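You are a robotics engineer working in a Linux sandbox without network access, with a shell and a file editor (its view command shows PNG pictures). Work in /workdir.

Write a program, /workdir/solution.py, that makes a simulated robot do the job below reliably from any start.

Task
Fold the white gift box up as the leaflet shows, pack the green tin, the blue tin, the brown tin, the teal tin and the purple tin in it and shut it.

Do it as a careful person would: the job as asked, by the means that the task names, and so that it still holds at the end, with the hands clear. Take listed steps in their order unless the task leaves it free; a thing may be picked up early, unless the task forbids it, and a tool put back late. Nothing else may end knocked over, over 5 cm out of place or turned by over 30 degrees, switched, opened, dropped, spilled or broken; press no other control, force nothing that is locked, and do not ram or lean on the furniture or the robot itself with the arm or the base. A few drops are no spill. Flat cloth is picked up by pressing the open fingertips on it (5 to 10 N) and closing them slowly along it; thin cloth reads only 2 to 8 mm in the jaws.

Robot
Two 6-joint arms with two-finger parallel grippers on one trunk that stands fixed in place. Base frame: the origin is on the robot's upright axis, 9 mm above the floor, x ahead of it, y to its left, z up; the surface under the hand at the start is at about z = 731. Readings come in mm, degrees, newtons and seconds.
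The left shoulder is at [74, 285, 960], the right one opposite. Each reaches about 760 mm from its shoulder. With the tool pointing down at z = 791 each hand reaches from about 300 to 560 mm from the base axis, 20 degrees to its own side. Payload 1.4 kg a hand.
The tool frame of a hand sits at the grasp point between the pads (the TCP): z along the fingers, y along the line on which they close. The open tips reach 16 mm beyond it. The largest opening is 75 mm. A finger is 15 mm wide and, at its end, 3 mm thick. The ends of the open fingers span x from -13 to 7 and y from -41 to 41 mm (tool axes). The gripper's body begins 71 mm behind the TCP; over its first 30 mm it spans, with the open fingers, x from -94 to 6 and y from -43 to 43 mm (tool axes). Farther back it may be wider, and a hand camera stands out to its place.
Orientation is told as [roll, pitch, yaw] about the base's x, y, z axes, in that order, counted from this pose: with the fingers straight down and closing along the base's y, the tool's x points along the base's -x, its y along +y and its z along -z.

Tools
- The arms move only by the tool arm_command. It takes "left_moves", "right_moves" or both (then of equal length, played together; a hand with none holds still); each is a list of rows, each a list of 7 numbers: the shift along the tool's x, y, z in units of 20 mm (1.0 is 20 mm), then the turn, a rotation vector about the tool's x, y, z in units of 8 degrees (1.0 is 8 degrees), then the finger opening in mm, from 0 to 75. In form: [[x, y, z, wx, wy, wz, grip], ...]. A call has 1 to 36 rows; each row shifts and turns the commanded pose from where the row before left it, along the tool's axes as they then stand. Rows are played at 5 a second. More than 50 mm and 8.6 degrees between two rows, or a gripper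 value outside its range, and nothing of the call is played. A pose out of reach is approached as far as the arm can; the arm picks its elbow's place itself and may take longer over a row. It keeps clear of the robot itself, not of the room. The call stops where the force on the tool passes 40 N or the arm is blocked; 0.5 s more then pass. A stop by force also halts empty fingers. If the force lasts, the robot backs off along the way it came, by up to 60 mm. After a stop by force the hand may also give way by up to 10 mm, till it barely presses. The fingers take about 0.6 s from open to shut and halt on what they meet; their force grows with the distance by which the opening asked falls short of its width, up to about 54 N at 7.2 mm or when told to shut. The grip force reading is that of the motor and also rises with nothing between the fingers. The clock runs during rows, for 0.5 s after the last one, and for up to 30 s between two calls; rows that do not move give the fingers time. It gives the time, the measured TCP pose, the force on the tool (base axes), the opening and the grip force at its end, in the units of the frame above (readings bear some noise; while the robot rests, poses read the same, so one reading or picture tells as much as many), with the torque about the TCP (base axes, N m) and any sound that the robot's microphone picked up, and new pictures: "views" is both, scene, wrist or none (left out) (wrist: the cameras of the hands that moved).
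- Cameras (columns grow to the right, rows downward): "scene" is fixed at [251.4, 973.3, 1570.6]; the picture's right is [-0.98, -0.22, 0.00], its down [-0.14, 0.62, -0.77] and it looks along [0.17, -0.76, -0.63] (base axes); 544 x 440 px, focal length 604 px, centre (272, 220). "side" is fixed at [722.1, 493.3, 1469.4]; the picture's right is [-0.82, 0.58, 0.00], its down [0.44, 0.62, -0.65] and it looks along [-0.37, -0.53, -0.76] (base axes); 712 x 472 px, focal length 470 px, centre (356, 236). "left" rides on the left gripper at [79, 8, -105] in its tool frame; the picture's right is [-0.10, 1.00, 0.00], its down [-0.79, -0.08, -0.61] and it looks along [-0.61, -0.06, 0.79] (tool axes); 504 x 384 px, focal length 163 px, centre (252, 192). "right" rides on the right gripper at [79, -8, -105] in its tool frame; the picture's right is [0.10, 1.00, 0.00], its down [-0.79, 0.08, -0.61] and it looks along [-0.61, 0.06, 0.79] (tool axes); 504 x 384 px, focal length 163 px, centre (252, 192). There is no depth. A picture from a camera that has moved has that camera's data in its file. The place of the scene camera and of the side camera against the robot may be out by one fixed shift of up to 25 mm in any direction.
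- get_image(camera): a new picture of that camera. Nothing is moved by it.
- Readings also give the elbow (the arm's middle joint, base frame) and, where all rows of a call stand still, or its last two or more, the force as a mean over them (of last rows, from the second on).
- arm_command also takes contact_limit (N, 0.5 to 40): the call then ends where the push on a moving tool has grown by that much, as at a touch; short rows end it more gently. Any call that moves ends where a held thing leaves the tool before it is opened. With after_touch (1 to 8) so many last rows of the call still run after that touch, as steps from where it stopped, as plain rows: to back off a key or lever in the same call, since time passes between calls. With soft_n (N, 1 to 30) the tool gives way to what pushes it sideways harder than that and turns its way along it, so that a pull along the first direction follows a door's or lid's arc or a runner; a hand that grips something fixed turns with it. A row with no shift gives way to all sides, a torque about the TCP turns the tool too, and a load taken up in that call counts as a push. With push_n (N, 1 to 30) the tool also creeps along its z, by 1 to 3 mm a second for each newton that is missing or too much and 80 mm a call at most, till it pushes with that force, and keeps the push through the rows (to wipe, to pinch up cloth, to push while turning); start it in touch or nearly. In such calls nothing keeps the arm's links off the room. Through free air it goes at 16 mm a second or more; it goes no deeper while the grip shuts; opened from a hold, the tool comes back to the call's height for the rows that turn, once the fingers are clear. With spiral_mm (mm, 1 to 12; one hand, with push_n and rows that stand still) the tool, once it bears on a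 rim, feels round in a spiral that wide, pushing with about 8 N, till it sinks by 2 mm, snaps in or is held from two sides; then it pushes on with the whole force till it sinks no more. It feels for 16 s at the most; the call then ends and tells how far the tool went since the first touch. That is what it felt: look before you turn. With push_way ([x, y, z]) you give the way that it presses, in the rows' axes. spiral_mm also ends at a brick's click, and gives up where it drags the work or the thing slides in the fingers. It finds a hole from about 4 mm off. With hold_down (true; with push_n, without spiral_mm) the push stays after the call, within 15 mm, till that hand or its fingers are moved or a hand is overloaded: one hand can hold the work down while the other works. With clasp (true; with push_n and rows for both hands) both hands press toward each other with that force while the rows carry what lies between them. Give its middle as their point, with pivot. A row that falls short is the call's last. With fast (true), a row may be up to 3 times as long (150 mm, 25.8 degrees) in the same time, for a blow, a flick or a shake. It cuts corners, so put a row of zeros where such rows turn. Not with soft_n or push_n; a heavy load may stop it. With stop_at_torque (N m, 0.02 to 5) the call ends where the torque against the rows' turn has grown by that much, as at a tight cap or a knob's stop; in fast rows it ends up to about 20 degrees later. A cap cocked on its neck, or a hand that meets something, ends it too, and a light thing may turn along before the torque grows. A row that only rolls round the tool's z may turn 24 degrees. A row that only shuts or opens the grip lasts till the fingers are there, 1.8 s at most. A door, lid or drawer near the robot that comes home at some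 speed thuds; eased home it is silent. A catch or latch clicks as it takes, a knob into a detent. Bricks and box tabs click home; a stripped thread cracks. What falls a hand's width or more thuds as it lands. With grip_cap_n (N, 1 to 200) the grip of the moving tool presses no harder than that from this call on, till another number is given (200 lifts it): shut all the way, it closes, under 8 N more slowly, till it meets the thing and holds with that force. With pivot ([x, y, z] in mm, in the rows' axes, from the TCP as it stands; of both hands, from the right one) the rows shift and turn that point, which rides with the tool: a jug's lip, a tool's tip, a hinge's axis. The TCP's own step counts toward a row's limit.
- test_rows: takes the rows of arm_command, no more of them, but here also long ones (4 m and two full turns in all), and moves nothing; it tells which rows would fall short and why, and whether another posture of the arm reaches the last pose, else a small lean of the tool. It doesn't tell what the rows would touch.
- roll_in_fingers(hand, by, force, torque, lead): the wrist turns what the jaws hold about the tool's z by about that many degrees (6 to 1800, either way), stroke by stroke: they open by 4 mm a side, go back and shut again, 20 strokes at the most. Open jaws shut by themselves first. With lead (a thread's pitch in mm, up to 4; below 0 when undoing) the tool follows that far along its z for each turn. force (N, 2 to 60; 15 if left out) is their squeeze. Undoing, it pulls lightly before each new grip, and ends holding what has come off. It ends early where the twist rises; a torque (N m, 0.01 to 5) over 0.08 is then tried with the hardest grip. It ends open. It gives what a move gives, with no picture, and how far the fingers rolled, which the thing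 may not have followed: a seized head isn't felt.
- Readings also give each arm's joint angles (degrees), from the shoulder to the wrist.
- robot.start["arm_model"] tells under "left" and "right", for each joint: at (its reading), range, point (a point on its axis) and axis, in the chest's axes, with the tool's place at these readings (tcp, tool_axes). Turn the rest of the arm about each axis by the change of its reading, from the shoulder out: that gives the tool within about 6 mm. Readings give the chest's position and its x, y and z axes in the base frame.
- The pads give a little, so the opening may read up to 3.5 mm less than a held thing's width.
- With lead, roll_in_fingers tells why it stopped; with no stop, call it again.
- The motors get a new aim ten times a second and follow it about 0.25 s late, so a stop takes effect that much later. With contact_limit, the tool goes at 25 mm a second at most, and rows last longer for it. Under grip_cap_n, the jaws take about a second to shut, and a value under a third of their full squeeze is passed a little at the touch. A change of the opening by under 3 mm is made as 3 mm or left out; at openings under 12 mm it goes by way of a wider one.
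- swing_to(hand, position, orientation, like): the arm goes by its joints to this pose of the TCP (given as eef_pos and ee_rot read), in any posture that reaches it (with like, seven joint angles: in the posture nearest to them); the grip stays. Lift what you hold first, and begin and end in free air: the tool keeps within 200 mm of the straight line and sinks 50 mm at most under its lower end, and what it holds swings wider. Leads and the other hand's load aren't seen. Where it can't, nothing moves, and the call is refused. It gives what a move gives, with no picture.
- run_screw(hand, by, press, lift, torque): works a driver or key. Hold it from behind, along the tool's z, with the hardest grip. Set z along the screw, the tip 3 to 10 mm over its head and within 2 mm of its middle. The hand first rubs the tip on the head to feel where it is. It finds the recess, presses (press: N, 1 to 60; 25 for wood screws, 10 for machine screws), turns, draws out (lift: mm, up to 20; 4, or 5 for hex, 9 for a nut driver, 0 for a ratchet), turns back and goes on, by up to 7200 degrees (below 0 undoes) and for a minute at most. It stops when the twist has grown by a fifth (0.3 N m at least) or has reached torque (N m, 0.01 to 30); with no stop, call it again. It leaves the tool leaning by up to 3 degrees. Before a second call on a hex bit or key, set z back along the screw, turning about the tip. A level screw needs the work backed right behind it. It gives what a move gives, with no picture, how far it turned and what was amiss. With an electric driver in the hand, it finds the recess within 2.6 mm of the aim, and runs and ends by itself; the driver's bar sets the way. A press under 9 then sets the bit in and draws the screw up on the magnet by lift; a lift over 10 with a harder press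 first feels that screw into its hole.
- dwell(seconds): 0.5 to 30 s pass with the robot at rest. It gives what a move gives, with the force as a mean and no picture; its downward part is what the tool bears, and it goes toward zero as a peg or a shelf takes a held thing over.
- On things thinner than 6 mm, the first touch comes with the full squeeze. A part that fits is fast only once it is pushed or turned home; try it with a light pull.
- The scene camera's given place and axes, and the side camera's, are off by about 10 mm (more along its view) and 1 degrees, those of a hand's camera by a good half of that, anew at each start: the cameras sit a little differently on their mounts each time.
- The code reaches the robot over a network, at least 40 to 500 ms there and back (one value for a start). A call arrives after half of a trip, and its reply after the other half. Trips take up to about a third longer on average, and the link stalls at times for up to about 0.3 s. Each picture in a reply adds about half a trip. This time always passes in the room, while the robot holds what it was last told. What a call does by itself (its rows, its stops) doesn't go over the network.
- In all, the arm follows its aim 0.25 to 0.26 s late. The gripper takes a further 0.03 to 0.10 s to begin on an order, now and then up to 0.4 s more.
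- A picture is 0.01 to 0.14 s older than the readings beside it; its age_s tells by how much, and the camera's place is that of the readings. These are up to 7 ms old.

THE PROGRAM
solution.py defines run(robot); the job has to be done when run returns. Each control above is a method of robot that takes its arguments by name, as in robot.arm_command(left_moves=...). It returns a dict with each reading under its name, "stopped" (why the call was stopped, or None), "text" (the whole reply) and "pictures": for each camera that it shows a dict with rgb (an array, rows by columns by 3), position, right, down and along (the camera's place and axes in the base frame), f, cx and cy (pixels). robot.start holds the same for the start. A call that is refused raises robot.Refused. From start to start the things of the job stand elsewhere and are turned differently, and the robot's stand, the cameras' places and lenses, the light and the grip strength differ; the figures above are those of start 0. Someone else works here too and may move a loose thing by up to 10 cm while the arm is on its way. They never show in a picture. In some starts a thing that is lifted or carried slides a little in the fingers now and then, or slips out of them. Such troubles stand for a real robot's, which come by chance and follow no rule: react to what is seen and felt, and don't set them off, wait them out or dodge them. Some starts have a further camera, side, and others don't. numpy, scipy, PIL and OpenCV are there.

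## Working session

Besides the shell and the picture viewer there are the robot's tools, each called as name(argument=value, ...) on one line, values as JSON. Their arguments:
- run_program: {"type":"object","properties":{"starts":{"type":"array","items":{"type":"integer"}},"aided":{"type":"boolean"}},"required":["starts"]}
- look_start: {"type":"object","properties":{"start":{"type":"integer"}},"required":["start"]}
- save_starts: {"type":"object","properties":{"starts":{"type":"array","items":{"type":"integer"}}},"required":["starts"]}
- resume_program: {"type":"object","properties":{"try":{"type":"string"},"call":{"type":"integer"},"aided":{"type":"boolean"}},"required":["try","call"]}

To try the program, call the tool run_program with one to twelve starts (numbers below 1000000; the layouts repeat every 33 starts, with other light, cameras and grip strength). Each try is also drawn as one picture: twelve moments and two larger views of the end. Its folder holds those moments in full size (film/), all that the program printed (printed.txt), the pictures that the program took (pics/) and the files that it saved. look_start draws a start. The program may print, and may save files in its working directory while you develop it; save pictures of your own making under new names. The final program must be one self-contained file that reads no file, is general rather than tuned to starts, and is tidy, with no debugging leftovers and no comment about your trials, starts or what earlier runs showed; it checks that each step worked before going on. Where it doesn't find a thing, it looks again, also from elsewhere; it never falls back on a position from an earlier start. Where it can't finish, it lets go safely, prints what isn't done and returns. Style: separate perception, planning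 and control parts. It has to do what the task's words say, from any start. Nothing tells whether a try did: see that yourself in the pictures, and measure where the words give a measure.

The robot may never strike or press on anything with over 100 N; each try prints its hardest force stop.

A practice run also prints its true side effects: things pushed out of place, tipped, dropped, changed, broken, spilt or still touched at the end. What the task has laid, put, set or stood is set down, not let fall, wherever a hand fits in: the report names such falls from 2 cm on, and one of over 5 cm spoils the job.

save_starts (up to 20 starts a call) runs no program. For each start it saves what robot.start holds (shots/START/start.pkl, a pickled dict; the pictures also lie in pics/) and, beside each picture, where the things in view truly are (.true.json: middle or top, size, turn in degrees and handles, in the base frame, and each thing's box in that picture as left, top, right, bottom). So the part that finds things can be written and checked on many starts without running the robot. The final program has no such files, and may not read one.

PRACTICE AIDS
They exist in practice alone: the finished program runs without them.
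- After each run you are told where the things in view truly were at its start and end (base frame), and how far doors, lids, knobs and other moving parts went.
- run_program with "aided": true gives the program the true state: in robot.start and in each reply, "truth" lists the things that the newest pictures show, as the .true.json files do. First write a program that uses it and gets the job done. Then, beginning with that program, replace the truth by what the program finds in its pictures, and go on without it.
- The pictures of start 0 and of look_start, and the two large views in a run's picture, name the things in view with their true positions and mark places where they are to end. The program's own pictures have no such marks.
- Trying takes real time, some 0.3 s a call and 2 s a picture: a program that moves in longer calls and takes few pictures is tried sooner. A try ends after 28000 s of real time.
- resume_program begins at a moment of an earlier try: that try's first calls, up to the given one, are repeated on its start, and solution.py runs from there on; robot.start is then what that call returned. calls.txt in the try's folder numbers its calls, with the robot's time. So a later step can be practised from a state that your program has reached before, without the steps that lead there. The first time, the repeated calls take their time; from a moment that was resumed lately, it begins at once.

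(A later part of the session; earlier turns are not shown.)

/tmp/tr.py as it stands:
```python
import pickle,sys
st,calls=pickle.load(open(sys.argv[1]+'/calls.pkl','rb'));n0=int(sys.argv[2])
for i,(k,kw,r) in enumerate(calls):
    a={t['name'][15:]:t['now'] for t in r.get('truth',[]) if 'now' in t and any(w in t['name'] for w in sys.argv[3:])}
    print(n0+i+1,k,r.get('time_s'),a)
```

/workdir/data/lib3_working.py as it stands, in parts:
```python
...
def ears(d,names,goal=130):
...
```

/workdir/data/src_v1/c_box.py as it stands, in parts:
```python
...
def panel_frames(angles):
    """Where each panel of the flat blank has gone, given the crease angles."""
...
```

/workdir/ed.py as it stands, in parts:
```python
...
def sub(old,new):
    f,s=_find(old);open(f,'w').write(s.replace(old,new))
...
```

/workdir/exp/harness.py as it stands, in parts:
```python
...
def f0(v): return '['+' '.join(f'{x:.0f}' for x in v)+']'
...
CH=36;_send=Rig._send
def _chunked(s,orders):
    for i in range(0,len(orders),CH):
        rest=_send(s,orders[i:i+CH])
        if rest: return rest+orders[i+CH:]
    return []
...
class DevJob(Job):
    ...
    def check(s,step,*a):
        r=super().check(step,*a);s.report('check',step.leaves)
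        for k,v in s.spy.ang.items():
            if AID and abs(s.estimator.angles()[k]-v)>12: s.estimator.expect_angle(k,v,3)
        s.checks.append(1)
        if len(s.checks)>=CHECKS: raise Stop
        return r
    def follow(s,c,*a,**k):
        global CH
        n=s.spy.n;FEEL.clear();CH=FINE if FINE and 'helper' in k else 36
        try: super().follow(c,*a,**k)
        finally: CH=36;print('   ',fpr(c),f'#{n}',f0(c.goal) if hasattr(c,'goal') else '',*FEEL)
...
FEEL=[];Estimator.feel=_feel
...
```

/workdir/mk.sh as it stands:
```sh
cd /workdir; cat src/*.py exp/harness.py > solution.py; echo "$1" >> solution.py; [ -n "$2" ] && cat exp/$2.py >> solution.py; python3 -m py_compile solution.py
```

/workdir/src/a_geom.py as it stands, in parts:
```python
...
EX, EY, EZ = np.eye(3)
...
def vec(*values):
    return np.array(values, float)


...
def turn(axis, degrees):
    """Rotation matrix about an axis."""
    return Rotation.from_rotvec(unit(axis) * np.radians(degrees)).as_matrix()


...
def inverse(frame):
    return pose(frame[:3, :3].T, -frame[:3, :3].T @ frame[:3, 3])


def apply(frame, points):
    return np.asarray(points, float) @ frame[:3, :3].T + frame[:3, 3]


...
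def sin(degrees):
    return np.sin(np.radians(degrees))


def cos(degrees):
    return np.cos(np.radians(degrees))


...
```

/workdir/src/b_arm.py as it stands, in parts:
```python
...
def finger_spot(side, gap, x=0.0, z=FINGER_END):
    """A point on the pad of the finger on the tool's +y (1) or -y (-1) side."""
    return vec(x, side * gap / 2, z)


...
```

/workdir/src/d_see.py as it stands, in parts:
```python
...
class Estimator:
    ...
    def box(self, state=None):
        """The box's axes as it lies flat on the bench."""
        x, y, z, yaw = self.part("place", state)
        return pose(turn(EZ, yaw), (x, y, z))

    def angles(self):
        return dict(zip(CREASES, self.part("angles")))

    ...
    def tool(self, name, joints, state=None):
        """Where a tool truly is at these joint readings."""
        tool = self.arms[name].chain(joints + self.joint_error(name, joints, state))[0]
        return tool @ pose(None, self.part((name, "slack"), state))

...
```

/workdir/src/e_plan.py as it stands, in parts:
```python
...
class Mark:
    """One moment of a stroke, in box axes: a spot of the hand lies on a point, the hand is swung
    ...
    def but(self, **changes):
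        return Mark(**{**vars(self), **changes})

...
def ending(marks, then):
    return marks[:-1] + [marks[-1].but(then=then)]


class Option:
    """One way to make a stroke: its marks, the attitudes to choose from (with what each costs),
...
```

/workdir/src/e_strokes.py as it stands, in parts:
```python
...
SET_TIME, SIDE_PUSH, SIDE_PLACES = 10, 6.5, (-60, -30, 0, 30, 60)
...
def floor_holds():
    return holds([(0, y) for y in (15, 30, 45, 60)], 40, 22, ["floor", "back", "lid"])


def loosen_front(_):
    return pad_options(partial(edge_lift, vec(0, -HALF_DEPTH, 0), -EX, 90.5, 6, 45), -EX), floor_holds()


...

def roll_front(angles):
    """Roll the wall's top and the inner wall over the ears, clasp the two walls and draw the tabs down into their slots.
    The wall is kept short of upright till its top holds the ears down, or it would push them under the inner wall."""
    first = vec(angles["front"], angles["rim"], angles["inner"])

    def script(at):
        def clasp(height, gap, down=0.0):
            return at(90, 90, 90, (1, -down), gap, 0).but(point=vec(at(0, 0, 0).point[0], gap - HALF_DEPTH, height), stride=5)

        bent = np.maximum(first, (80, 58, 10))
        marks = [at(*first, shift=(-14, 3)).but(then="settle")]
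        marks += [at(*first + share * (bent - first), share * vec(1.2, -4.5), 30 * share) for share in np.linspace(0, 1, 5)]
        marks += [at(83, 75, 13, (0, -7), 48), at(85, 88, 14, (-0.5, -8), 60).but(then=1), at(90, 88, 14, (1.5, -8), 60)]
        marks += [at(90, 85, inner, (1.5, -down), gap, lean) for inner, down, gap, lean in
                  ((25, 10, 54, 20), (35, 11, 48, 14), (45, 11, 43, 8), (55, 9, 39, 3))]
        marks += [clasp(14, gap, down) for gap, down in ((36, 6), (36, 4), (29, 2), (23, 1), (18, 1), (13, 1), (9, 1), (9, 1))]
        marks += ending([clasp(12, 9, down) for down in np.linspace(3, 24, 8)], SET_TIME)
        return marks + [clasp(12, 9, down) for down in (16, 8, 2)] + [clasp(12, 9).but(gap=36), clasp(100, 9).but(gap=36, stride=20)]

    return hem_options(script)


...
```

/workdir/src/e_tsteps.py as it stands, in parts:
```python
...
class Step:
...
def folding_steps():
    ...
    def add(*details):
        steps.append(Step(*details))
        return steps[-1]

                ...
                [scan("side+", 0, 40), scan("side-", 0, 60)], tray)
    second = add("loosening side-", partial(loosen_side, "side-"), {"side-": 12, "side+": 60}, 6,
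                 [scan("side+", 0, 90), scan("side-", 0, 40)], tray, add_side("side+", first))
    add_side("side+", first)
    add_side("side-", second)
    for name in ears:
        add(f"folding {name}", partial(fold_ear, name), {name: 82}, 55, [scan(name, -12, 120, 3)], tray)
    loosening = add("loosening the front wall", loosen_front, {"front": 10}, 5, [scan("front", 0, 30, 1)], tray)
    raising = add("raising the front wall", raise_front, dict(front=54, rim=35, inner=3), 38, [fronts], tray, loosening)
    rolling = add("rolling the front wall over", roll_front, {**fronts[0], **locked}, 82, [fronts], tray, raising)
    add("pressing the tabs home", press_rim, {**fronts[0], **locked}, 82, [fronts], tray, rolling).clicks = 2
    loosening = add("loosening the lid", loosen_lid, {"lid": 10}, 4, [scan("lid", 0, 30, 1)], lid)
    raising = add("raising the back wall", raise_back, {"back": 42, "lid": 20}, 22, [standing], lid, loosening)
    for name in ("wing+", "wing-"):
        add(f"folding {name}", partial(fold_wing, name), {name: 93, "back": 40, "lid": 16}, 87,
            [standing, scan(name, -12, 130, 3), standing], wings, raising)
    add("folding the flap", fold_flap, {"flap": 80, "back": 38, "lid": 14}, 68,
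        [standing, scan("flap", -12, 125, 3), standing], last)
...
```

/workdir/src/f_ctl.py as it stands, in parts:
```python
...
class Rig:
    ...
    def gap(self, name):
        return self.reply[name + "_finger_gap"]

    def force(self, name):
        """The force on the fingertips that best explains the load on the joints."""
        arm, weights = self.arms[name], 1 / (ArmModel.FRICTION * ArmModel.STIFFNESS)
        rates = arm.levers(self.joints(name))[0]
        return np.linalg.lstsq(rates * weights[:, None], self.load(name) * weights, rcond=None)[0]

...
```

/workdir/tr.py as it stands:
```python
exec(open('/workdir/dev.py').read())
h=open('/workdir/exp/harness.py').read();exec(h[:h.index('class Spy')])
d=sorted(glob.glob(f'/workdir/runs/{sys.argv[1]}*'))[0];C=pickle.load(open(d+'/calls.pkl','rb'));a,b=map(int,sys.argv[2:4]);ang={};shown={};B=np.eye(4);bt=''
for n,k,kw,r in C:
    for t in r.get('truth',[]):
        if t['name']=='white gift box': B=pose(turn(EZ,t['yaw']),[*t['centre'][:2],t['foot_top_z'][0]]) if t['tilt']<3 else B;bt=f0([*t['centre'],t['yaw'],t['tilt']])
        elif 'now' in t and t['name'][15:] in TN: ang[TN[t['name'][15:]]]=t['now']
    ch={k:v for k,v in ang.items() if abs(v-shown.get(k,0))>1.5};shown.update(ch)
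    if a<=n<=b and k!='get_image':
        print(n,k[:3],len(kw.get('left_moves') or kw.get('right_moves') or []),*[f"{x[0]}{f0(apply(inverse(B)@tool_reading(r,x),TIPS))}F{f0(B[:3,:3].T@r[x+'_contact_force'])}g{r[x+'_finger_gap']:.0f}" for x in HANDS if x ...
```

resume_program(try="081_start1", call=428, aided=true)

```text
start 1: the program ran to its end; ended at 981 s after 91 calls; force stops 0; side effects: none; picture: runs/083_start1/film.png
truly, at the start (base frame, mm): white gift box middle [359.0, 98.0, 733.0], turned -25.0 degrees; tin middle [361.0, -276.0, 744.0], turned -158.0 degrees; white gift box inside top [360.0, 100.0, 734.0], turned -25.0 degrees; tin middle [504.0, -196.0, 744.0], turned -7.0 degrees; tin middle [434.0, -183.0, 744.0], turned 6.0 degrees; tin middle [253.0, -122.0, 744.0], turned -104.0 degrees; tin middle [656.0, -226.0, 744.0], turned -135.0 degrees; white gift box front wall middle [309.0, -8.0, 733.0], turned to -0.0 degrees (shut 90.0, open 0.0); white gift box left front ear middle [206.0, 38.0, 733.0], turned to -0.0 degrees (shut 90.0, open 0.0); white gift box wall top middle [298.0, -31.0, 733.0], turned to 0.0 degrees (shut 90.0, open 0.0); white gift box inner wall middle [287.0, -53.0, 733.0], turned to 0.0 degrees (shut 90.0, open 0.0); white gift box left side middle [257.0, 147.0, 733.0], turned to 0.0 degrees (shut 90.0, open 0.0); white gift box right front ear middle [410.0, -59.0, 733.0], turned to 0.0 degrees (shut 90.0, open 0.0); white gift box right side middle [462.0, 50.0, 733.0], turned to 0.0 degrees (shut 90.0, open 0.0); white gift box back wall middle [410.0, 205.0, 733.0], turned to 0.0 degrees (shut 90.0, open 0.0); white gift box left back ear middle [308.0, 253.0, 733.0], turned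 to 0.0 degrees (shut 90.0, open 0.0)
truly, at the end (base frame, mm): white gift box middle [389.0, 78.0, 733.0], turned 1.0 degrees; tin middle [361.0, -276.0, 744.0], turned -158.0 degrees; white gift box inside top [389.0, 79.0, 734.0], turned 1.0 degrees; tin middle [504.0, -196.0, 744.0], turned -7.0 degrees; tin middle [434.0, -183.0, 744.0], turned 6.0 degrees; tin middle [253.0, -122.0, 744.0], turned -104.0 degrees; tin middle [656.0, -226.0, 744.0], turned -135.0 degrees; white gift box lid flap middle [384.0, 417.0, 733.0], turned to 0.1 degrees (shut 90.0, open 0.0); driftwood stick middle [271.0, -465.0, 740.0], turned -96.0 degrees; driftwood stick middle [391.0, -461.0, 740.0], turned -91.0 degrees; driftwood stick middle [330.0, -483.0, 740.0], turned -95.0 degrees; new spool middle [396.0, 525.0, 751.0], turned 177.0 degrees; white gift box lid middle [385.0, 309.0, 733.0], turned to -1.1 degrees (shut 90.0, open 0.0); white gift box left lid wing middle [282.0, 310.0, 733.0], turned to 1.3 degrees (shut 90.0, open 0.0); drag knob middle [296.0, 530.0, 741.0], turned -93.0 degrees; driftwood stick middle [449.0, -499.0, 740.0], turned -99.0 degrees
truly, parts that move: white gift box front wall turns from 90 (shut) to 0 (open) degrees: -0 at the start, -0 to 100.3 on the way, 58.2 at the end; white gift box left front ear turns from 90 (shut) to 0 (open) degrees: -0 at the start, -0 to 149.2 on the way, 89 at the end; white gift box wall top turns from 90 (shut) to 0 (open) degrees: 0 at the start, -0.4 to 76.2 on the way, 43.4 at the end; white gift box inner wall turns from 90 (shut) to 0 (open) degrees: 0 at the start, -0.2 to 12.5 on the way, 1.2 at the end; white gift box left side turns from 90 (shut) to 0 (open) degrees: 0 at the start, 0 to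 79.3 on the way, 79.2 at the end; white gift box right front ear turns from 90 (shut) to 0 (open) degrees: 0 at the start, 0 to 89 on the way, 89 at the end; white gift box right side turns from 90 (shut) to 0 (open) degrees: 0 at the start, 0 to 78.6 on the way, 74.4 at the end; white gift box back wall turns from 90 (shut) to 0 (open) degrees: 0 at the start, 0 to 0.9 on the way, 0.9 at the end
                                                                                                                                                                                                                                                                                                                                                                                                                                                                                                                                                                                                                                                                                                                                                                                                                                                                                                                                                                                                                                                                                                                                                                                                                                                                                                                                                                                                                                                                                                                                                                                                                                                                                                                                                                                                                                                                                                                                                                                                                                                                               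                                                                                                                                                                                                                                                                                                                                                                                                                                                                                                                   .
```

```bash
cd /workdir; python3 tr.py 082 12 50 | sed 's/l\[[^ ]* [^ ]* [^ ]*\]F\[[^]]*\]g40//' | cut -c1-110; grep -v '!!' runs/083_start1/printed.txt | head -5 | cut -c1-200;  python3 tr.py 083 8 70 | sed 's/l\[[^ ]* [^ ]* [^ ]*\]F\[[^]]*\]g40//' | cut -c1-150
```

```text
11 rolling the front wall over #428
    l[0 60](40,-0,0) #431  -0.2
    r[-50 -149](-0,-0,0) #438 
  check #519 box[378 86 729 2] err[-11 8 -2 1] side+=75/74 side-=81/79 front ear+=92/89 front ear-=92/89 front=49/58 rim=23/43 inner=35/1
END 95s cpu 4s calls 519 views 7 every row is in reach
```

```bash
cd /workdir && python3 tr.py 082 304 345 | sed 's/l\[[^ ]* [^ ]* [^ ]*\]F\[[^]]*\]g40//' | cut -c1-110;  python3 tr.py 083 438 500 | sed 's/l\[[^ ]* [^ ]* [^ ]*\]F\[[^]]*\]g40//' | cut -c1-150
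```

```text
304 arm 2  r[10 -165 65]F[1 -0 2]g70 [390 76 733 1 0]
306 arm 2  r[10 -165 40]F[3 1 0]g70 [390 76 733 1 0]
308 arm 2  r[9 -165 15]F[1 0 1]g70 [390 76 733 1 0]
310 arm 1 r[8 -164 14]F[-2 -1 1]g70 [390 76 733 1 0]
312 arm 1 r[10 -163 15]F[0 1 0]g70 [390 76 733 1 0]
314 arm 1 r[10 -163 16]F[0 -0 -1]g70 [390 76 733 1 0]
316 arm 2  r[10 -162 5]F[-0 -1 1]g70 [390 76 733 1 0]
318 arm 2  r[9 -163 4]F[2 2 5]g70 [390 76 733 1 0]
320 arm 2  r[8 -158 4]F[-3 -3 4]g70 [390 76 733 1 0]
322 arm 2  r[6 -144 5]F[3 -5 1]g70 [390 76 733 1 0]
324 arm 2  r[6 -144 5]F[0 -6 1]g70 [390 76 733 1 0]
326 arm 2  r[7 -144 5]F[-2 -7 1]g70 [390 76 733 1 0]
328 arm 2  r[7 -144 5]F[-0 -5 1]g70 [390 76 733 1 0]
330 arm 2  r[7 -144 5]F[-0 -6 -0]g70 [390 76 733 1 0]
332 arm 2  r[7 -144 6]F[-1 -6 -1]g70 [390 76 733 1 0]
334 arm 2 l[3 53 -1]F[2 1 22]g39 r[7 -144 18]F[-0 -6 -2]g70 [390 76 733 1 0] front=5 inner=2 rim=3
336 arm 2 l[3 53 -1]F[2 3 22]g39 r[7 -139 34]F[-0 -7 -0]g71 [390 76 733 1 0] front=10 inner=7 rim=8
338 arm 2  r[6 -102 56]F[-1 -1 -0]g70 [390 76 733 1 0] front=0 inner=-0 rim=-0
340 arm 2  r[10 -89 69]F[-1 -1 -1]g70 [390 76 733 1 0]
342 arm 1  r[8 -85 73]F[-0 -0 0]g70 [390 76 733 1 0]
343 dwe 0 [390 76 733 1 0]
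345 arm 2  r[9 -111 58]F[1 1 2]g70 [390 76 733 1 0]
440 arm 2  r[-47 -145 99]F[2 0 1]g0 [389 77 733 1 0]
442 arm 2  r[-45 -144 86]F[0 0 1]g0 [389 77 733 1 0]
444 arm 2  r[-46 -144 71]F[-1 -0 1]g0 [389 77 733 1 0]
446 arm 1 r[-47 -144 71]F[1 -0 1]g0 [389 77 733 1 0]
448 arm 1 r[-49 -145 69]F[-3 -0 1]g0 [389 77 733 1 0]
450 arm 1 r[-50 -144 70]F[5 3 -1]g0 [389 77 733 1 0]
452 arm 2  r[-48 -129 71]F[-2 -2 1]g0 [389 77 733 1 0]
454 arm 2  r[-48 -119 71]F[-2 -1 -0]g6 [389 77 733 1 0] front=63
456 arm 2  r[-49 -107 67]F[-2 -2 1]g15 [389 77 733 1 0] front ear-=84 front=75
458 arm 2  r[-50 -97 59]F[-4 -4 2]g22 [389 77 733 1 0] front ear-=90 front=86 inner=2 rim=26
460 arm 2  r[-50 -86 53]F[-2 -3 5]g30 [389 77 733 1 0] front ear-=106 front=95 inner=5 rim=36
462 arm 2  r[-50 -85 45]F[0 -1 6]g42 [389 77 733 1 0] front ear-=116 front=97 inner=9 rim=47
464 arm 2  r[-50 -88 38]F[-1 -5 13]g54 [389 77 733 1 0] front ear-=126 front=98 rim=54
466 arm 1  r[-50 -89 35]F[0 -5 13]g60 [389 77 733 1 0] front ear-=133 rim=56
467 dwe 0 [389 77 733 1 0]
469 arm 2  r[-51 -85 37]F[-3 -10 18]g54 [389 77 733 1 0] front ear-=135 front=100
471 arm 2  r[-51 -81 43]F[-2 -9 23]g43 [389 77 733 1 0] rim=58
473 arm 2  r[-50 -79 46]F[-1 -8 21]g39 [389 77 733 1 0] front ear-=138
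475 arm 2  r[-50 -77 47]F[-2 -7 20]g35 [389 77 733 1 0]
477 arm 2  r[-50 -77 47]F[-0 -3 16]g32 [389 78 733 1 0] side+=74 side-=74 front ear-=140 rim=60
479 arm 2  r[-50 -74 47]F[0 -3 15]g26 [389 78 733 1 0]
481 arm 2  r[-49 -71 47]F[1 -0 16]g18 [389 78 733 1 0]
483 arm 2  r[-48 -68 47]F[0 -1 14]g9 [389 78 733 1 0] rim=63
485 arm 2  r[-48 -68 46]F[-3 -3 16]g9 [389 78 733 1 0] front ear-=142
487 arm 2  r[-49 -68 45]F[-2 -2 23]g9 [389 78 733 1 0]
489 arm 2  r[-49 -69 44]F[-2 -3 30]g9 [389 78 733 1 0] side+=76 side-=76 front ear-=144 rim=64
491 arm 2  r[-52 -71 38]F[-2 -2 32]g9 [389 78 733 1 0]
493 arm 1  r[-52 -71 37]F[-2 -4 35]g9 [389 78 733 1 0] inner=7 rim=67
494 dwe 0 [389 78 733 1 0] side+=79 side-=79 front ear-=149 front=98 inner=2 rim=74
496 arm 2  r[-49 -69 44]F[-2 -2 22]g9 [389 78 733 1 0]
498 arm 2  r[-48 -68 45]F[-2 -1 14]g13 [389 78 733 1 0]
500 arm 2  r[-48 -66 45]F[-2 -1 15]g22 [389 78 733 1 0] front ear-=145 front=97
```

```bash
cd /workdir && S='s/l\[[^ ]* [^ ]* [^ ]*\]F\[[^]]*\]g40//'; python3 tr.py 081_start14 395 412 | sed "$S" | cut -c1-170; echo; python3 tr.py 081_start14 432 449 | sed "$S" | cut -c1-170;echo; python3 tr.py 081_start1 508 525 | sed "$S" | cut -c1-170; grep -v '!!' runs/075_start5/printed.txt | head -12 | cut -c1-200
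```

```text
395 arm 6 l[4 67 -3]F[1 -1 23]g39 r[53 -122 84]F[0 0 2]g0 [371 58 736 8 0]
397 arm 1 r[53 -123 82]F[-1 -1 0]g0 [371 58 736 8 0]
399 arm 1 r[55 -124 81]F[-3 -0 0]g0 [371 59 736 8 0]
401 arm 1 r[57 -124 82]F[-2 -0 0]g0 [371 59 736 8 0]
403 arm 14 l[3 67 -3]F[2 -1 23]g39 r[53 -83 41]F[-1 -1 11]g60 [371 59 736 8 0] inner=14 rim=69 front=92 front ear-=106 side+=83 front ear+=117
404 dwe 0 [371 59 736 8 0]
406 arm 25 l[2 66 -3]F[1 -1 23]g39 r[42 -86 2]F[4 1 18]g9 [371 59 736 8 0] inner=109 rim=71 front=90 front ear-=90 side+=88 front ear+=90
407 dwe 0 [370 59 736 8 0]
409 arm 14 l[4 66 -3]F[1 -0 24]g39 r[54 -75 106]F[0 0 -2]g36 [370 58 736 8 0] inner=64 rim=40 front=57 side+=77 front ear+=82
412 arm 21 r[-94 -417 239]F[1 -1 1]g75 [370 58 736 8 0] lid=-2

432 arm 8  r[54 -99 59]F[-1 0 1]g0 [370 58 736 8 0]
434 arm 1 r[54 -100 58]F[-5 -1 0]g0 [370 58 736 8 0]
436 arm 1 r[54 -99 56]F[-6 -2 0]g0 [370 58 736 8 0]
438 arm 1 r[55 -99 57]F[-2 -1 -0]g0 [370 58 736 8 0]
440 arm 11  r[57 -74 61]F[-3 -1 16]g60 [370 58 736 8 0] inner=67 rim=46 front=47 side+=82 front ear+=79
441 dwe 0 [370 58 736 8 0]
443 arm 25  r[54 -87 36]F[2 0 33]g12 [370 58 736 8 0] inner=71 rim=52 front=42 side-=88 side+=88 front ear+=84
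444 dwe 0 [370 58 736 8 0] rim=56 front=39 side-=91 side+=91 front ear+=87
446 arm 14  r[56 -79 103]F[-5 -3 -2]g36 [370 58 736 8 0] inner=65 rim=42 front=45 side-=82 side+=75 front ear+=82
449 arm 21 r[-94 -417 239]F[0 1 -1]g75 [370 58 736 8 0]

508 arm 5  r[-44 -112 73]F[1 -0 0]g0 [389 78 733 1 0]
510 arm 1 r[-45 -112 73]F[-0 0 -1]g0 [389 78 733 1 0]
512 arm 1 r[-46 -113 72]F[-2 -1 0]g0 [389 78 733 1 0]
514 arm 1 r[-45 -113 74]F[-1 -1 -1]g0 [389 78 733 1 0]
516 arm 11  r[-44 -79 26]F[-3 1 7]g60 [389 78 733 1 0] inner=16 side-=88 rim=84 front=84 front ear-=99 side+=90
517 dwe 0 [389 78 733 1 0]
519 arm 25  r[-48 -82 24]F[-1 -2 31]g25 [389 78 733 1 0] inner=121 side-=85 rim=6 front=91 front ear-=92 side+=92
520 dwe 0 [389 78 733 1 0] side-=88 rim=60 front ear-=90 front ear+=90
522 arm 14  r[-46 -83 98]F[-0 0 -2]g36 [389 77 733 1 0] inner=74 side-=82 rim=30 front=58 front ear-=86 side+=76
525 arm 21 r[-65 -450 235]F[2 0 0]g75 [389 77 733 1 0] front ear+=85
10 raising the front wall #336
    l[0 45](-0,-0,0) #339  -0.1
    r[-50 -206](0,10,25) #346  -0.4
  check #372 box[397 64 736 3] err[0 -1 -1 -0] front=51/54 rim=-1/23 inner=33/2
11 rolling the front wall over #372
    l[0 60](40,-0,0) #375  -0.0
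    r[-50 -148](-0,-0,0) #382 
  check #403 box[398 62 736 3] err[1 -3 -1 -0] side+=76/76 side-=83/83 front ear+=88/83 front ear-=89/82 front=54/55 rim=50/47 inner=-0/2
    l[0 60](40,-0,0) #406  -0.0
    r[50 -128](-0,20,0) #413 
  check #434 box[398 63 736 3] err[1 -2 -1 -0] side+=89/88 side-=87/88 front ear+=84/90 front ear-=84/90 front=35/90 rim=52/71 inner=72/108
12 pressing the tabs home #434
```

```bash
cd /workdir && cat ed.py && sed -n 75,100p src/e_plan.py && python3 - <<'E'
exec(open('/workdir/ed.py').read())
sub("-EX, 90.5, 6, 45)","-EX, 90.5, 10, 45)")
sub('''def roll_front(angles):''','''def bend_rim(angles):
    """Bend the wall's top on past square, or it would spring the tabs out of their slots: one fingertip bears on the
    inner wall while the other finger draws its edge outward, which keeps the front wall off the ears."""
    first = vec(angles["front"], angles["rim"], angles["inner"])

    def script(side):
        def at(front, rim, inner, gap, force=(0, 0), shift=(0, 0)):
            bent = dict(front=front, rim=rim, inner=inner)
            point = apply(panel_frames(bent)["inner"], (0, -174, 0)) + (0, *shift)
            return Mark(point, finger_spot(-side, gap, 4), gap, (0, *force), swing=turn(EX, -10), angles=bent, stride=8)

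        leaning = vec(80, 0.6 * first[1] + 30, first[2] + 7)
        marks = [at(*first, 50, shift=(-16, 0)).but(stride=15, then="settle")]
        marks += [at(*first + share * (leaning - first), 40 - 20 * share, share * vec(2, -6)) for share in np.linspace(0, 1, 6)]
        marks += ending([at(front, rim, 12, 16, (-1, -9.5)) for front, rim in np.linspace((82, 58), (40, 106), 7)], SET_TIME)
        return marks + [at(44, 90, 8, 20, (0, -5)), at(48, 75, 5, 26, (0, -2)), at(50, 62, 2, 36),
                        at(50, 62, 2, 50, shift=(-14, 0)), at(50, 62, 2, 50, shift=(-14, 35))]

    poses = partial(attitudes, pitches=(0, 10, 20, 32), cost=lambda _, pitch, __: (pitch / 60) ** 2)
    return [Option(script(side), poses([facing]), hover=110) for facing, side in ((0, 1), (180, -1))], floor_holds()


def roll_front(angles):''')
sub('''        bent = np.maximum(first, (80, 58, 10))
        marks = [at(*first, shift=(-14, 3)).but(then="settle")]
        marks += [at(*first + share * (bent - first), share * vec(1.2, -4.5), 30 * share) for share in np.linspace(0, 1, 5)]
        marks += [at(83, 75, 13, (0, -7), 48), at(85, 88, 14, (-0.5, -8), 60).but(then=1), at(90, 88, 14, (1.5, -8), 60)]''',
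'''        bent = np.maximum(first, (74, 75, 6))
        marks = [at(*first, shift=(-14, 5)).but(then="settle")]
        marks += [at(*first + share * (bent - first), share * vec(1, -3), 30 * share) for share in np.linspace(0, 1, 5)]
        marks += [at(80, 83, 9, (0.5, -5), 48), at(85, 88, 12, (0.5, -7), 60), at(90, 88, 14, (1.5, -8), 60)]''')
sub('''        return marks + [clasp(12, 9, down) for down in (16, 8, 2)] + [clasp(12, 9).but(gap=36), clasp(100, 9).but(gap=36, stride=20)]''',
'''        marks += [clasp(12, 9, down) for down in (18, 12, 7)] + [clasp(12, 9, down).but(gap=36) for down in (6, 6, 0)]
        return marks + [clasp(100, 9).but(gap=36, stride=20)]''')
sub('''dict(front=54, rim=35, inner=3), 38, [fronts], tray, loosening)
    rolling = add("rolling the front wall over", roll_front, {**fronts[0], **locked}, 82, [fronts], tray, raising)''',
'''dict(front=55, rim=22, inner=2), 32, [fronts], tray, loosening)
    bending = add("bending the wall's top in", bend_rim, dict(rim=62, front=50, inner=2), 50, [fronts], tray, raising)
    rolling = add("rolling the front wall over", roll_front, {**fronts[0], **locked}, 82, [fronts], tray, bending)''')
s=open('exp/harness.py').read()
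s=s.replace("""        if rest: return rest+orders[i+CH:]""","""        if CH<36:
            h=TRACED[0];E=s.estimator;B=E.box();sp=s.robot
            T=inverse(B)@s.tool(h);ch={k:v for k,v in sp.ang.items() if abs(v-SHOWN.get(k,0))>1.5};SHOWN.update(ch)
            print('      ',sp.n,*[f0(apply(T,finger_spot(d,s.gap(h),4))[1:]) for d in (-1,1)],'F'+f0(-s.force(h)@B[:3,:3]),*[f'{k}={v:.0f}' for k,v in ch.items()])
        if rest: return rest+orders[i+CH:]""").replace("FINE=0\n","FINE=0;TRACED=[0];SHOWN={}\n").replace("n=s.spy.n;FEEL.clear();","n=s.spy.n;FEEL.clear();TRACED[0]=c.hand;")
s=s.replace("abs(s.estimator.angles()[k]-v)>12:","abs(s.estimator.angles()[k]-v)>(4 if k in step.leaves else 12):")
open('exp/harness.py','w').write(s)
E
grep -n "def attitudes" -A3 src/*.py; ./mk.sh "RESUME=[('081_start1',9),('081_start1',11),('081_start2',11)];FINE=3;CHECKS=2"
```

```text
import glob,re
def _find(old):
    fs=[f for f in glob.glob('/workdir/src/*.py') if old in open(f).read()]
    assert len(fs)==1 and open(fs[0]).read().count(old)==1,(old,fs)
    return fs[0],open(fs[0]).read()
def sub(old,new):
    f,s=_find(old);open(f,'w').write(s.replace(old,new))
def redef(head,new):
    """replace the def/class that begins with head (incl. indentation) by new"""
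    f,s=_find('\n'+head);a=s.index('\n'+head)+1;ind=len(head)-len(head.lstrip())
    m=re.compile(r'\n\n+ {0,%d}\S'%ind).search(s,a);b=m.start() if m else len(s.rstrip('\n'))
    open(f,'w').write(s[:a]+new.strip('\n')+s[b:] if new else s[:a].rstrip('\n')+s[b:])

    def __init__(self, marks, attitudes, touching=tuple(PANELS), cost=0.0, hover=75, **details):
        self.hover = marks[0].but(point=np.maximum(marks[0].point, (-1e4, -1e4, hover)), stride=30, then=None)
        self.marks, self.touching, self.details = marks, touching, {"away": None, **details}
        self.attitudes, self.costs = attitudes[0], attitudes[1] + cost
        marks = [self.hover] + marks
        traits = np.array([np.r_[apply(mark.carry, mark.point) - mark.spot, 4 * mark.force, mark.gap / 2,
                                 130 * (mark.carry[:3, :3] @ mark.swing).ravel()] for mark in marks])
        self.keys = [marks[index] for index in corners_of(traits, 14)]


def corners_of(line, tolerance):
    """Indices of the points that a polyline needs to keep its shape."""
    if len(line) < 3:
        return list(range(len(line)))
    chord, offsets = line[-1] - line[0], line - line[0]
    strays = np.linalg.norm(offsets - np.clip(offsets @ chord / (chord @ chord + 1e-9), 0, 1)[:, None] * chord, axis=1)
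    split = strays.argmax() if strays.max() > tolerance else len(line) // 2
    if strays.max() <= tolerance and np.linalg.norm(chord[:3]) < 80:
        return [0, len(line) - 1]
    return corners_of(line[:split + 1], tolerance)[:-1] + [split + k for k in corners_of(line[split:], tolerance)]


def attitudes(facings, pitches, rolls=(0,), cost=lambda facing, pitch, roll: (pitch / 80) ** 2 + (roll / 60) ** 2):
    grid = [(facing, pitch, roll) for facing in facings for pitch in pitches for roll in rolls]
    turns = Rotation.from_euler("ZXY", [(facing, roll, -pitch) for facing, pitch, roll in grid], degrees=True)
src/e_plan.py:98:def attitudes(facings, pitches, rolls=(0,), cost=lambda facing, pitch, roll: (pitch / 80) ** 2 + (roll / 60) ** 2):
src/e_plan.py-99-    grid = [(facing, pitch, roll) for facing in facings for pitch in pitches for roll in rolls]
src/e_plan.py-100-    turns = Rotation.from_euler("ZXY", [(facing, roll, -pitch) for facing, pitch, roll in grid], degrees=True)
src/e_plan.py-101-    return turns.as_matrix() @ np.diag([-1.0, 1, -1]), np.array([cost(*angles) for angles in grid])
```

resume_program(try="081_start1", call=428, aided=true)

```text
start 1: the program ran to its end; ended at 1017 s after 98 calls; force stops 0; side effects: none; picture: runs/084_start1/film.png
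truly, at the start (base frame, mm): white gift box middle [359.0, 98.0, 733.0], turned -25.0 degrees; tin middle [361.0, -276.0, 744.0], turned -158.0 degrees; white gift box inside top [360.0, 100.0, 734.0], turned -25.0 degrees; tin middle [504.0, -196.0, 744.0], turned -7.0 degrees; tin middle [434.0, -183.0, 744.0], turned 6.0 degrees; tin middle [253.0, -122.0, 744.0], turned -104.0 degrees; tin middle [656.0, -226.0, 744.0], turned -135.0 degrees; white gift box front wall middle [309.0, -8.0, 733.0], turned to -0.0 degrees (shut 90.0, open 0.0); white gift box left front ear middle [206.0, 38.0, 733.0], turned to -0.0 degrees (shut 90.0, open 0.0); white gift box wall top middle [298.0, -31.0, 733.0], turned to 0.0 degrees (shut 90.0, open 0.0); white gift box inner wall middle [287.0, -53.0, 733.0], turned to 0.0 degrees (shut 90.0, open 0.0); white gift box left side middle [257.0, 147.0, 733.0], turned to 0.0 degrees (shut 90.0, open 0.0); white gift box right front ear middle [410.0, -59.0, 733.0], turned to 0.0 degrees (shut 90.0, open 0.0); white gift box right side middle [462.0, 50.0, 733.0], turned to 0.0 degrees (shut 90.0, open 0.0); white gift box back wall middle [410.0, 205.0, 733.0], turned to 0.0 degrees (shut 90.0, open 0.0); white gift box left back ear middle [308.0, 253.0, 733.0], turned to 0.0 degrees (shut 90.0, open 0.0)
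truly, at the end (base frame, mm): white gift box middle [389.0, 78.0, 733.0], turned 1.0 degrees; tin middle [361.0, -276.0, 744.0], turned -158.0 degrees; white gift box inside top [389.0, 79.0, 734.0], turned 1.0 degrees; tin middle [504.0, -196.0, 744.0], turned -7.0 degrees; tin middle [434.0, -183.0, 744.0], turned 6.0 degrees; tin middle [253.0, -122.0, 744.0], turned -104.0 degrees; tin middle [656.0, -226.0, 744.0], turned -135.0 degrees; white gift box lid flap middle [383.0, 417.0, 733.0], turned to 0.1 degrees (shut 90.0, open 0.0); driftwood stick middle [271.0, -465.0, 740.0], turned -96.0 degrees; driftwood stick middle [391.0, -461.0, 740.0], turned -91.0 degrees; driftwood stick middle [330.0, -483.0, 740.0], turned -95.0 degrees; new spool middle [396.0, 525.0, 751.0], turned 177.0 degrees; white gift box lid middle [385.0, 309.0, 733.0], turned to -1.1 degrees (shut 90.0, open 0.0); white gift box left lid wing middle [281.0, 310.0, 733.0], turned to 1.3 degrees (shut 90.0, open 0.0); drag knob middle [296.0, 530.0, 741.0], turned -93.0 degrees; driftwood stick middle [449.0, -499.0, 740.0], turned -99.0 degrees
truly, parts that move: white gift box front wall turns from 90 (shut) to 0 (open) degrees: -0 at the start, -0 to 93.3 on the way, 55.2 at the end; white gift box left front ear turns from 90 (shut) to 0 (open) degrees: -0 at the start, -0 to 100.6 on the way, 82.5 at the end; white gift box wall top turns from 90 (shut) to 0 (open) degrees: 0 at the start, 0 to 28.8 on the way, 23.3 at the end; white gift box inner wall turns from 90 (shut) to 0 (open) degrees: 0 at the start, 0 to 2.1 on the way, 1.5 at the end; white gift box left side turns from 90 (shut) to 0 (open) degrees: 0 at the start, 0 to 73.5 on the way, 73.5 at the end; white gift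 box right front ear turns from 90 (shut) to 0 (open) degrees: 0 at the start, 0 to 100.8 on the way, 81.1 at the end; white gift box right side turns from 90 (shut) to 0 (open) degrees: 0 at the start, 0 to 72.5 on the way, 72.4 at the end; white gift box back wall turns from 90 (shut) to 0 (open) degrees: 0 at the start, 0 to 0.9 on the way, 0.9 at the end
                                                                                                                                                                                                                                                                                                                                                                                                                                                                                                                                                                                                                                                                                                                                                                                                                                                                                                                                                                                                                                                                                                                                                                                                                                                                                                                                                                                                                                                                                                                                                                                                                                                                                                                                                                                                                                                                                                                                                                                                                                                                                                                       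                                                                                                                                                                                                                                                                                                                                                                                                                                                                           .
```

```bash
cd /workdir && grep -v '^ *\.$' runs/084_start1/printed.txt | cut -c1-170
```

```text
11 bending the wall's top in #428
    l[0 60](-80,34,0) #431  -0.8
       440 [-151 82] [-102 73] F[0 -0 -1] front=55 front ear-=82 rim=23 side-=73 front ear+=81 side+=72 back ear-=83 back ear+=83
       442 [-151 67] [-102 58] F[0 -0 -1]
       444 [-152 66] [-103 57] F[0 0 -0]
       446 [-152 63] [-103 55] F[-0 0 2]
       448 [-150 67] [-102 58] F[-0 0 2]
       450 [-129 71] [-93 64] F[-0 0 1] front=58
       452 [-113 69] [-82 64] F[-0 1 0] front=69 inner=2
       454 [-98 65] [-74 61] F[-0 1 -1] front=80 front ear-=86 rim=26 front ear+=86
       456 [-84 61] [-64 57] F[-0 2 -2] front=93 front ear-=101 rim=29 front ear+=101
       458 [-99 51] [-84 47] F[-0 1 -7] front=84 front ear-=87 rim=27 front ear+=87
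       460 [-113 29] [-97 25] F[-0 1 -2] front=75 front ear-=84 rim=25 front ear+=84
       462 [-116 22] [-100 18] F[-0 1 -3]
       465 [-112 52] [-86 47] F[-0 1 3] front=71
       467 [-120 64] [-78 57] F[-0 0 1] front=65 front ear-=82 front ear+=81
       469 [-127 78] [-78 69] F[-0 0 2] front=59 rim=24
       471 [-127 99] [-78 90] F[-0 0 2] front=55
    r[0 -150](-0,10,-10) #438 
  check #482 box[378 86 729 2] err[-11 9 -2 1] front=51/55 rim=-0/23 inner=34/2
    l[0 60](-100,34,0) #485  -1.5
       494 [-144 84] [-95 75] F[-0 -0 0]
       496 [-145 70] [-96 61] F[-0 -0 1]
       498 [-122 71] [-87 64] F[-1 1 0] front=63
       500 [-94 62] [-70 58] F[-1 1 -0] front=84 front ear-=88 rim=26 front ear+=88
       502 [-106 40] [-91 35] F[-1 1 -3] front=80 front ear-=86 front ear+=86
       504 [-114 26] [-99 22] F[-1 0 -0] front=75 front ear-=84 front ear+=84
       506 [-115 24] [-100 21] F[1 -1 -5] front=72
       509 [-113 51] [-88 46] F[-0 0 2] front ear+=82
       511 [-120 64] [-77 57] F[-0 -0 1] front=65 front ear-=82 rim=24
       513 [-127 78] [-79 69] F[-1 0 2] front=58
       515 [-126 99] [-77 90] F[-1 0 2] front=55
    r[0 -145](0,32,-10) #492 
  check #526 box[378 86 729 2] err[-11 8 -2 1] front=51/55 rim=-0/23 inner=34/2
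END 143s cpu 8s calls 526 views 14 every row is in reach
```

```bash
cd /workdir && python3 - <<'E'
exec(open('/workdir/ed.py').read())
sub('''        leaning = vec(80, 0.6 * first[1] + 30, first[2] + 7)
        marks = [at(*first, 50, shift=(-16, 0)).but(stride=15, then="settle")]
        marks += [at(*first + share * (leaning - first), 40 - 20 * share, share * vec(2, -6)) for share in np.linspace(0, 1, 6)]
        marks += ending([at(front, rim, 12, 16, (-1, -9.5)) for front, rim in np.linspace((82, 58), (40, 106), 7)], SET_TIME)''',
'''        def pushing(front, rim, inner, gap, force):
            return at(front, rim, inner, gap, force * vec(sin(front + rim + inner), cos(front + rim + inner)))

        touching, upright = vec(*first, 40, 0), vec(93, first[1] + 9, first[2] + 3, 28, 2.5)
        leaning = vec(95, first[1] + 22, first[2] + 8, 18, 7)
        marks = [at(*first, 50, shift=(-16, 0)).but(stride=15, then="settle")]
        marks += [pushing(*row) for row in (*np.linspace(touching, upright, 6), *np.linspace(upright, leaning, 4)[1:])]
        marks += ending([at(front, rim, 12, 16, (-1, -8)) for front, rim in np.linspace((88, 55), (40, 106), 7)], SET_TIME)''')
E
./mk.sh "RESUME=[('081_start1',9),('081_start1',11),('081_start2',11)];FINE=3;CHECKS=2"
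```

```text
(no output)
```

resume_program(try="081_start1", call=428, aided=true)

```text
start 1: the program ran to its end; ended at 1039 s after 126 calls; force stops 0; side effects: none; picture: runs/085_start1/film.png
truly, at the start (base frame, mm): white gift box middle [359.0, 98.0, 733.0], turned -25.0 degrees; tin middle [361.0, -276.0, 744.0], turned -158.0 degrees; white gift box inside top [360.0, 100.0, 734.0], turned -25.0 degrees; tin middle [504.0, -196.0, 744.0], turned -7.0 degrees; tin middle [434.0, -183.0, 744.0], turned 6.0 degrees; tin middle [253.0, -122.0, 744.0], turned -104.0 degrees; tin middle [656.0, -226.0, 744.0], turned -135.0 degrees; white gift box front wall middle [309.0, -8.0, 733.0], turned to -0.0 degrees (shut 90.0, open 0.0); white gift box left front ear middle [206.0, 38.0, 733.0], turned to -0.0 degrees (shut 90.0, open 0.0); white gift box wall top middle [298.0, -31.0, 733.0], turned to 0.0 degrees (shut 90.0, open 0.0); white gift box inner wall middle [287.0, -53.0, 733.0], turned to 0.0 degrees (shut 90.0, open 0.0); white gift box left side middle [257.0, 147.0, 733.0], turned to 0.0 degrees (shut 90.0, open 0.0); white gift box right front ear middle [410.0, -59.0, 733.0], turned to 0.0 degrees (shut 90.0, open 0.0); white gift box right side middle [462.0, 50.0, 733.0], turned to 0.0 degrees (shut 90.0, open 0.0); white gift box back wall middle [410.0, 205.0, 733.0], turned to 0.0 degrees (shut 90.0, open 0.0); white gift box left back ear middle [308.0, 253.0, 733.0], turned to 0.0 degrees (shut 90.0, open 0.0)
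truly, at the end (base frame, mm): white gift box middle [389.0, 77.0, 733.0], turned 1.0 degrees; tin middle [361.0, -276.0, 744.0], turned -158.0 degrees; white gift box inside top [389.0, 78.0, 734.0], turned 1.0 degrees; tin middle [504.0, -196.0, 744.0], turned -7.0 degrees; tin middle [434.0, -183.0, 744.0], turned 6.0 degrees; tin middle [253.0, -122.0, 744.0], turned -104.0 degrees; tin middle [656.0, -226.0, 744.0], turned -135.0 degrees; white gift box lid flap middle [383.0, 416.0, 733.0], turned to 0.1 degrees (shut 90.0, open 0.0); driftwood stick middle [271.0, -465.0, 740.0], turned -96.0 degrees; driftwood stick middle [330.0, -483.0, 740.0], turned -95.0 degrees; driftwood stick middle [391.0, -461.0, 740.0], turned -91.0 degrees; new spool middle [396.0, 525.0, 751.0], turned 177.0 degrees; white gift box lid middle [385.0, 308.0, 733.0], turned to -1.3 degrees (shut 90.0, open 0.0); white gift box left lid wing middle [282.0, 309.0, 733.0], turned to 1.3 degrees (shut 90.0, open 0.0); drag knob middle [296.0, 530.0, 741.0], turned -93.0 degrees; driftwood stick middle [449.0, -499.0, 740.0], turned -99.0 degrees
truly, parts that move: white gift box front wall turns from 90 (shut) to 0 (open) degrees: -0 at the start, -0 to 96.6 on the way, 55.4 at the end; white gift box left front ear turns from 90 (shut) to 0 (open) degrees: -0 at the start, -0 to 116.3 on the way, 82.5 at the end; white gift box wall top turns from 90 (shut) to 0 (open) degrees: 0 at the start, 0 to 98.9 on the way, 37.6 at the end; white gift box inner wall turns from 90 (shut) to 0 (open) degrees: 0 at the start, 0 to 126.6 on the way, 68.6 at the end; white gift box left side turns from 90 (shut) to 0 (open) degrees: 0 at the start, 0 to 91.6 on the way, 81.8 at the end; white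 gift box right front ear turns from 90 (shut) to 0 (open) degrees: 0 at the start, 0 to 116.1 on the way, 81.8 at the end; white gift box right side turns from 90 (shut) to 0 (open) degrees: 0 at the start, 0 to 92.3 on the way, 77.8 at the end; white gift box back wall turns from 90 (shut) to 0 (open) degrees: 0 at the start, 0 to 1.1 on the way, 1.1 at the end
                                                                                                                                                                                                                                                                                                                                                                                                                                                                                                                                                                                                                                                                                                                                                                                                                                                                                                                                                                                                                                                                                                                                                                                                                                                                                                                                                                                                                                                                                                                                                                                                                                                                                                                                                                                                                                                                                                                                                                                                                                                                                                                  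                                                                                                                                                                                                                                                                                                                                                                                                                                                                                .
```

```bash
cd /workdir && grep -v '^ *\.$' runs/085_start1/printed.txt | cut -c1-170
```

```text
11 bending the wall's top in #428
    l[0 60](-80,42,0) #431  -0.8
       440 [-150 82] [-101 74] F[-0 -0 -0] front=55 front ear-=82 rim=23 side-=73 front ear+=81 side+=72 back ear-=83 back ear+=83
       442 [-150 66] [-101 58] F[-0 -0 0]
       444 [-130 69] [-91 62] F[-0 0 1]
       446 [-109 74] [-73 68] F[-0 1 1] front=70
       448 [-89 75] [-58 70] F[-0 1 -0] front=85 front ear-=88 rim=25 inner=2 front ear+=88
       450 [-74 70] [-47 66] F[-0 2 -0] front=94 front ear-=102 rim=30 inner=4 front ear+=102
       452 [-62 61] [-44 58] F[-0 3 -4] front=97 front ear-=116 rim=46 inner=10 front ear+=116
       454 [-72 60] [-57 58] F[0 -2 -10] front=85 front ear-=103 rim=58 front ear+=103
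       456 [-104 50] [-89 47] F[-0 -0 -7] front=43 front ear-=83 rim=91 side-=75 front ear+=82
       458 [-113 43] [-99 40] F[-0 0 -7] front=30 rim=99
       461 [-116 54] [-91 49] F[-1 1 2] front=50 rim=60 inner=2
       463 [-121 65] [-78 58] F[-0 0 0] rim=58
       465 [-128 78] [-79 69] F[-1 0 3]
       467 [-129 99] [-79 90] F[-1 0 3]
    r[0 -150](-0,10,-10) #438 
  check #478 box[378 84 730 2] err[-11 7 -1 1] front=48/50 rim=-2/58 inner=68/2
12 rolling the front wall over #478
    l[0 60](40,-0,0) #481  -0.2
       490 [-130 95] [-130 95] F[-0 0 -2] side+=75
       492 [-129 75] [-129 75] F[-0 0 -1]
       494 [-133 72] [-133 72] F[-0 0 -1]
       496 [-131 74] [-131 74] F[-0 0 -1]
       498 [-131 75] [-131 75] F[-0 0 -1]
       500 [-115 71] [-112 72] F[0 1 -3] front=53
       502 [-109 64] [-96 70] F[-0 1 -2] front=62 rim=67
       504 [-102 54] [-78 65] F[-0 1 -2] front=73 front ear-=90 rim=72 inner=3
       506 [-104 44] [-67 62] F[0 2 -8] front=80 front ear-=101
       508 [-105 22] [-51 50] F[0 -0 -9] front=87 front ear-=114 rim=81 inner=8 side-=85 side+=84
       510 [-100 27] [-54 42] F[0 2 -17] rim=88 inner=11 side-=92 side+=92
       512 [-98 37] [-56 41] F[0 2 -19] rim=85 inner=16
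       514 [-99 38] [-57 41] F[0 2 -18] front=88 rim=82 inner=20
       516 [-97 39] [-65 40] F[1 2 -14] front=91 front ear-=98 rim=56 inner=55 side-=85
       518 [-96 39] [-79 39] F[1 2 -12] front ear-=92 rim=10 inner=123
       520 [-96 39] [-85 39] F[1 3 -15] front ear-=90 rim=29 inner=126 side+=87
       522 [-97 12] [-87 12] F[-0 1 -13] rim=66 inner=113 side-=88 front ear+=90
   !! 524 ['stopped in row 1 (right hand): the held thing left the tool; the commanded pose is now the measured one']
       524 [-98 12] [-89 12] F[0 0 0]
       526 [-97 12] [-88 12] F[-0 1 -12]
       528 [-96 12] [-88 12] F[0 1 -22]
       530 [-96 12] [-88 12] F[0 1 -25]
       533 [-97 12] [-88 12] F[-0 1 -7]
       535 [-100 3] [-78 4] F[-0 -0 -3] front=89 rim=62 inner=102
       537 [-109 3] [-73 3] F[-0 0 -2] inner=99
       539 [-101 18] [-65 19] F[0 -2 6] front=86 rim=50 inner=91
       541 [-105 80] [-69 81] F[0 -0 2] front=56 front ear-=82 rim=38 inner=69 side-=82 side+=78
       543 [-106 98] [-70 98] F[0 -0 2]
    r[-50 -130](-0,-0,0) #488 
  check #554 box[379 85 730 2] err[-10 8 -1 1] side+=80/78 side-=83/82 front ear+=95/82 front ear-=95/82 front=60/55 rim=49/38 inner=35/69
END 166s cpu 8s calls 554 views 14 every row is in reach
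```

```bash
cd /workdir && python3 - <<'E'
exec(open('/workdir/ed.py').read())
sub('''        marks += [at(80, 83, 9, (0.5, -5), 48), at(85, 88, 12, (0.5, -7), 60), at(90, 88, 14, (1.5, -8), 60)]
        marks += [at(90, 85, inner, (1.5, -down), gap, lean) for inner, down, gap, lean in
                  ((25, 10, 54, 20), (35, 11, 48, 14), (45, 11, 43, 8), (55, 9, 39, 3))]
        marks += [clasp(14, gap, down) for gap, down in ((36, 6), (36, 4), (29, 2), (23, 1), (18, 1), (13, 1), (9, 1), (9, 1))]''',
'''        marks += [at(82, 83, 9, (0.5, -4), 42, 20), at(88, 88, 12, (1, -6), 50, 13), at(90, 88, 14, (1, -9), 48, 6)]
        marks += [at(90, 85, inner, (1.5, -down), 46, 0) for inner, down in ((25, 11), (35, 12), (45, 13), (55, 13), (55, 13), (55, 9))]
        marks += [clasp(14, gap, down) for gap, down in ((39, 6), (34, 4), (29, 3), (23, 2), (18, 1), (13, 1), (9, 1), (9, 1))]''')
E
./mk.sh "RESUME=[('085_start1',12)];FINE=3;CHECKS=2"
```

```text
(no output)
```

resume_program(try="085_start1", call=478, aided=true)

```text
start 1: the program ran to its end; ended at 1113 s after 134 calls; force stops 0; side effects: none; picture: runs/086_start1/film.png
truly, at the start (base frame, mm): white gift box middle [359.0, 98.0, 733.0], turned -25.0 degrees; tin middle [361.0, -276.0, 744.0], turned -158.0 degrees; white gift box inside top [360.0, 100.0, 734.0], turned -25.0 degrees; tin middle [504.0, -196.0, 744.0], turned -7.0 degrees; tin middle [434.0, -183.0, 744.0], turned 6.0 degrees; tin middle [253.0, -122.0, 744.0], turned -104.0 degrees; tin middle [656.0, -226.0, 744.0], turned -135.0 degrees; white gift box front wall middle [309.0, -8.0, 733.0], turned to -0.0 degrees (shut 90.0, open 0.0); white gift box left front ear middle [206.0, 38.0, 733.0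], turned to -0.0 degrees (shut 90.0, open 0.0); white gift box wall top middle [298.0, -31.0, 733.0], turned to 0.0 degrees (shut 90.0, open 0.0); white gift box inner wall middle [287.0, -53.0, 733.0], turned to 0.0 degrees (shut 90.0, open 0.0); white gift box left side middle [257.0, 147.0, 733.0], turned to 0.0 degrees (shut 90.0, open 0.0); white gift box right front ear middle [410.0, -59.0, 733.0], turned to 0.0 degrees (shut 90.0, open 0.0); white gift box right side middle [462.0, 50.0, 733.0], turned to 0.0 degrees (shut 90.0, open 0.0); white gift box back wall middle [410.0, 205.0, 733.0], turned to 0.0 degrees (shut 90.0, open 0.0); white gift box left back ear middle [308.0, 253.0, 733.0], turned to 0.0 degrees (shut 90.0, open 0.0)
truly, at the end (base frame, mm): white gift box middle [389.0, 79.0, 733.0], turned 1.0 degrees; tin middle [361.0, -276.0, 744.0], turned -158.0 degrees; white gift box inside top [389.0, 80.0, 734.0], turned 1.0 degrees; tin middle [504.0, -196.0, 744.0], turned -7.0 degrees; tin middle [434.0, -183.0, 744.0], turned 6.0 degrees; tin middle [253.0, -122.0, 744.0], turned -104.0 degrees; tin middle [656.0, -226.0, 744.0], turned -135.0 degrees; white gift box lid flap middle [383.0, 418.0, 733.0], turned to 0.1 degrees (shut 90.0, open 0.0); driftwood stick middle [391.0, -461.0, 740.0], turned -91.0 degrees; driftwood stick middle [271.0, -465.0, 740.0], turned -96.0 degrees; driftwood stick middle [330.0, -483.0, 740.0], turned -95.0 degrees; new spool middle [396.0, 525.0, 751.0], turned 177.0 degrees; white gift box lid middle [384.0, 310.0, 733.0], turned to -1.2 degrees (shut 90.0, open 0.0); white gift box left lid wing middle [281.0, 311.0, 733.0], turned to 1.3 degrees (shut 90.0, open 0.0); drag knob middle [296.0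, 530.0, 741.0], turned -93.0 degrees; driftwood stick middle [449.0, -499.0, 740.0], turned -99.0 degrees
truly, parts that move: white gift box front wall turns from 90 (shut) to 0 (open) degrees: -0 at the start, -0 to 96.6 on the way, 25.6 at the end; white gift box left front ear turns from 90 (shut) to 0 (open) degrees: -0 at the start, -0 to 120.2 on the way, 82.5 at the end; white gift box wall top turns from 90 (shut) to 0 (open) degrees: 0 at the start, 0 to 98.9 on the way, 57.8 at the end; white gift box inner wall turns from 90 (shut) to 0 (open) degrees: 0 at the start, 0 to 33.3 on the way, 14.4 at the end; white gift box left side turns from 90 (shut) to 0 (open) degrees: 0 at the start, 0 to 87.4 on the way, 80.8 at the end; white gift box right front ear turns from 90 (shut) to 0 (open) degrees: 0 at the start, 0 to 116.1 on the way, 68.5 at the end; white gift box right side turns from 90 (shut) to 0 (open) degrees: 0 at the start, 0 to 87.4 on the way, 72.4 at the end; white gift box back wall turns from 90 (shut) to 0 (open) degrees: 0 at the start, 0 to 1 on the way, 1 at the end
                                                                                                                                                                                                                                                                                                                                                                                                                                                                                                                                                                                                                                                                                                                                                                                                                                                                                                                                                                                                                                                                                                                                                                                                                                                                                                                                 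                                                                                                                                                                                                                                                                                                                                                                                                                                                                                                                                                                                                                                                                                                                                                                                                                                                                                                                                                                                                                                                                                                                                                                                                                                                                 .
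```

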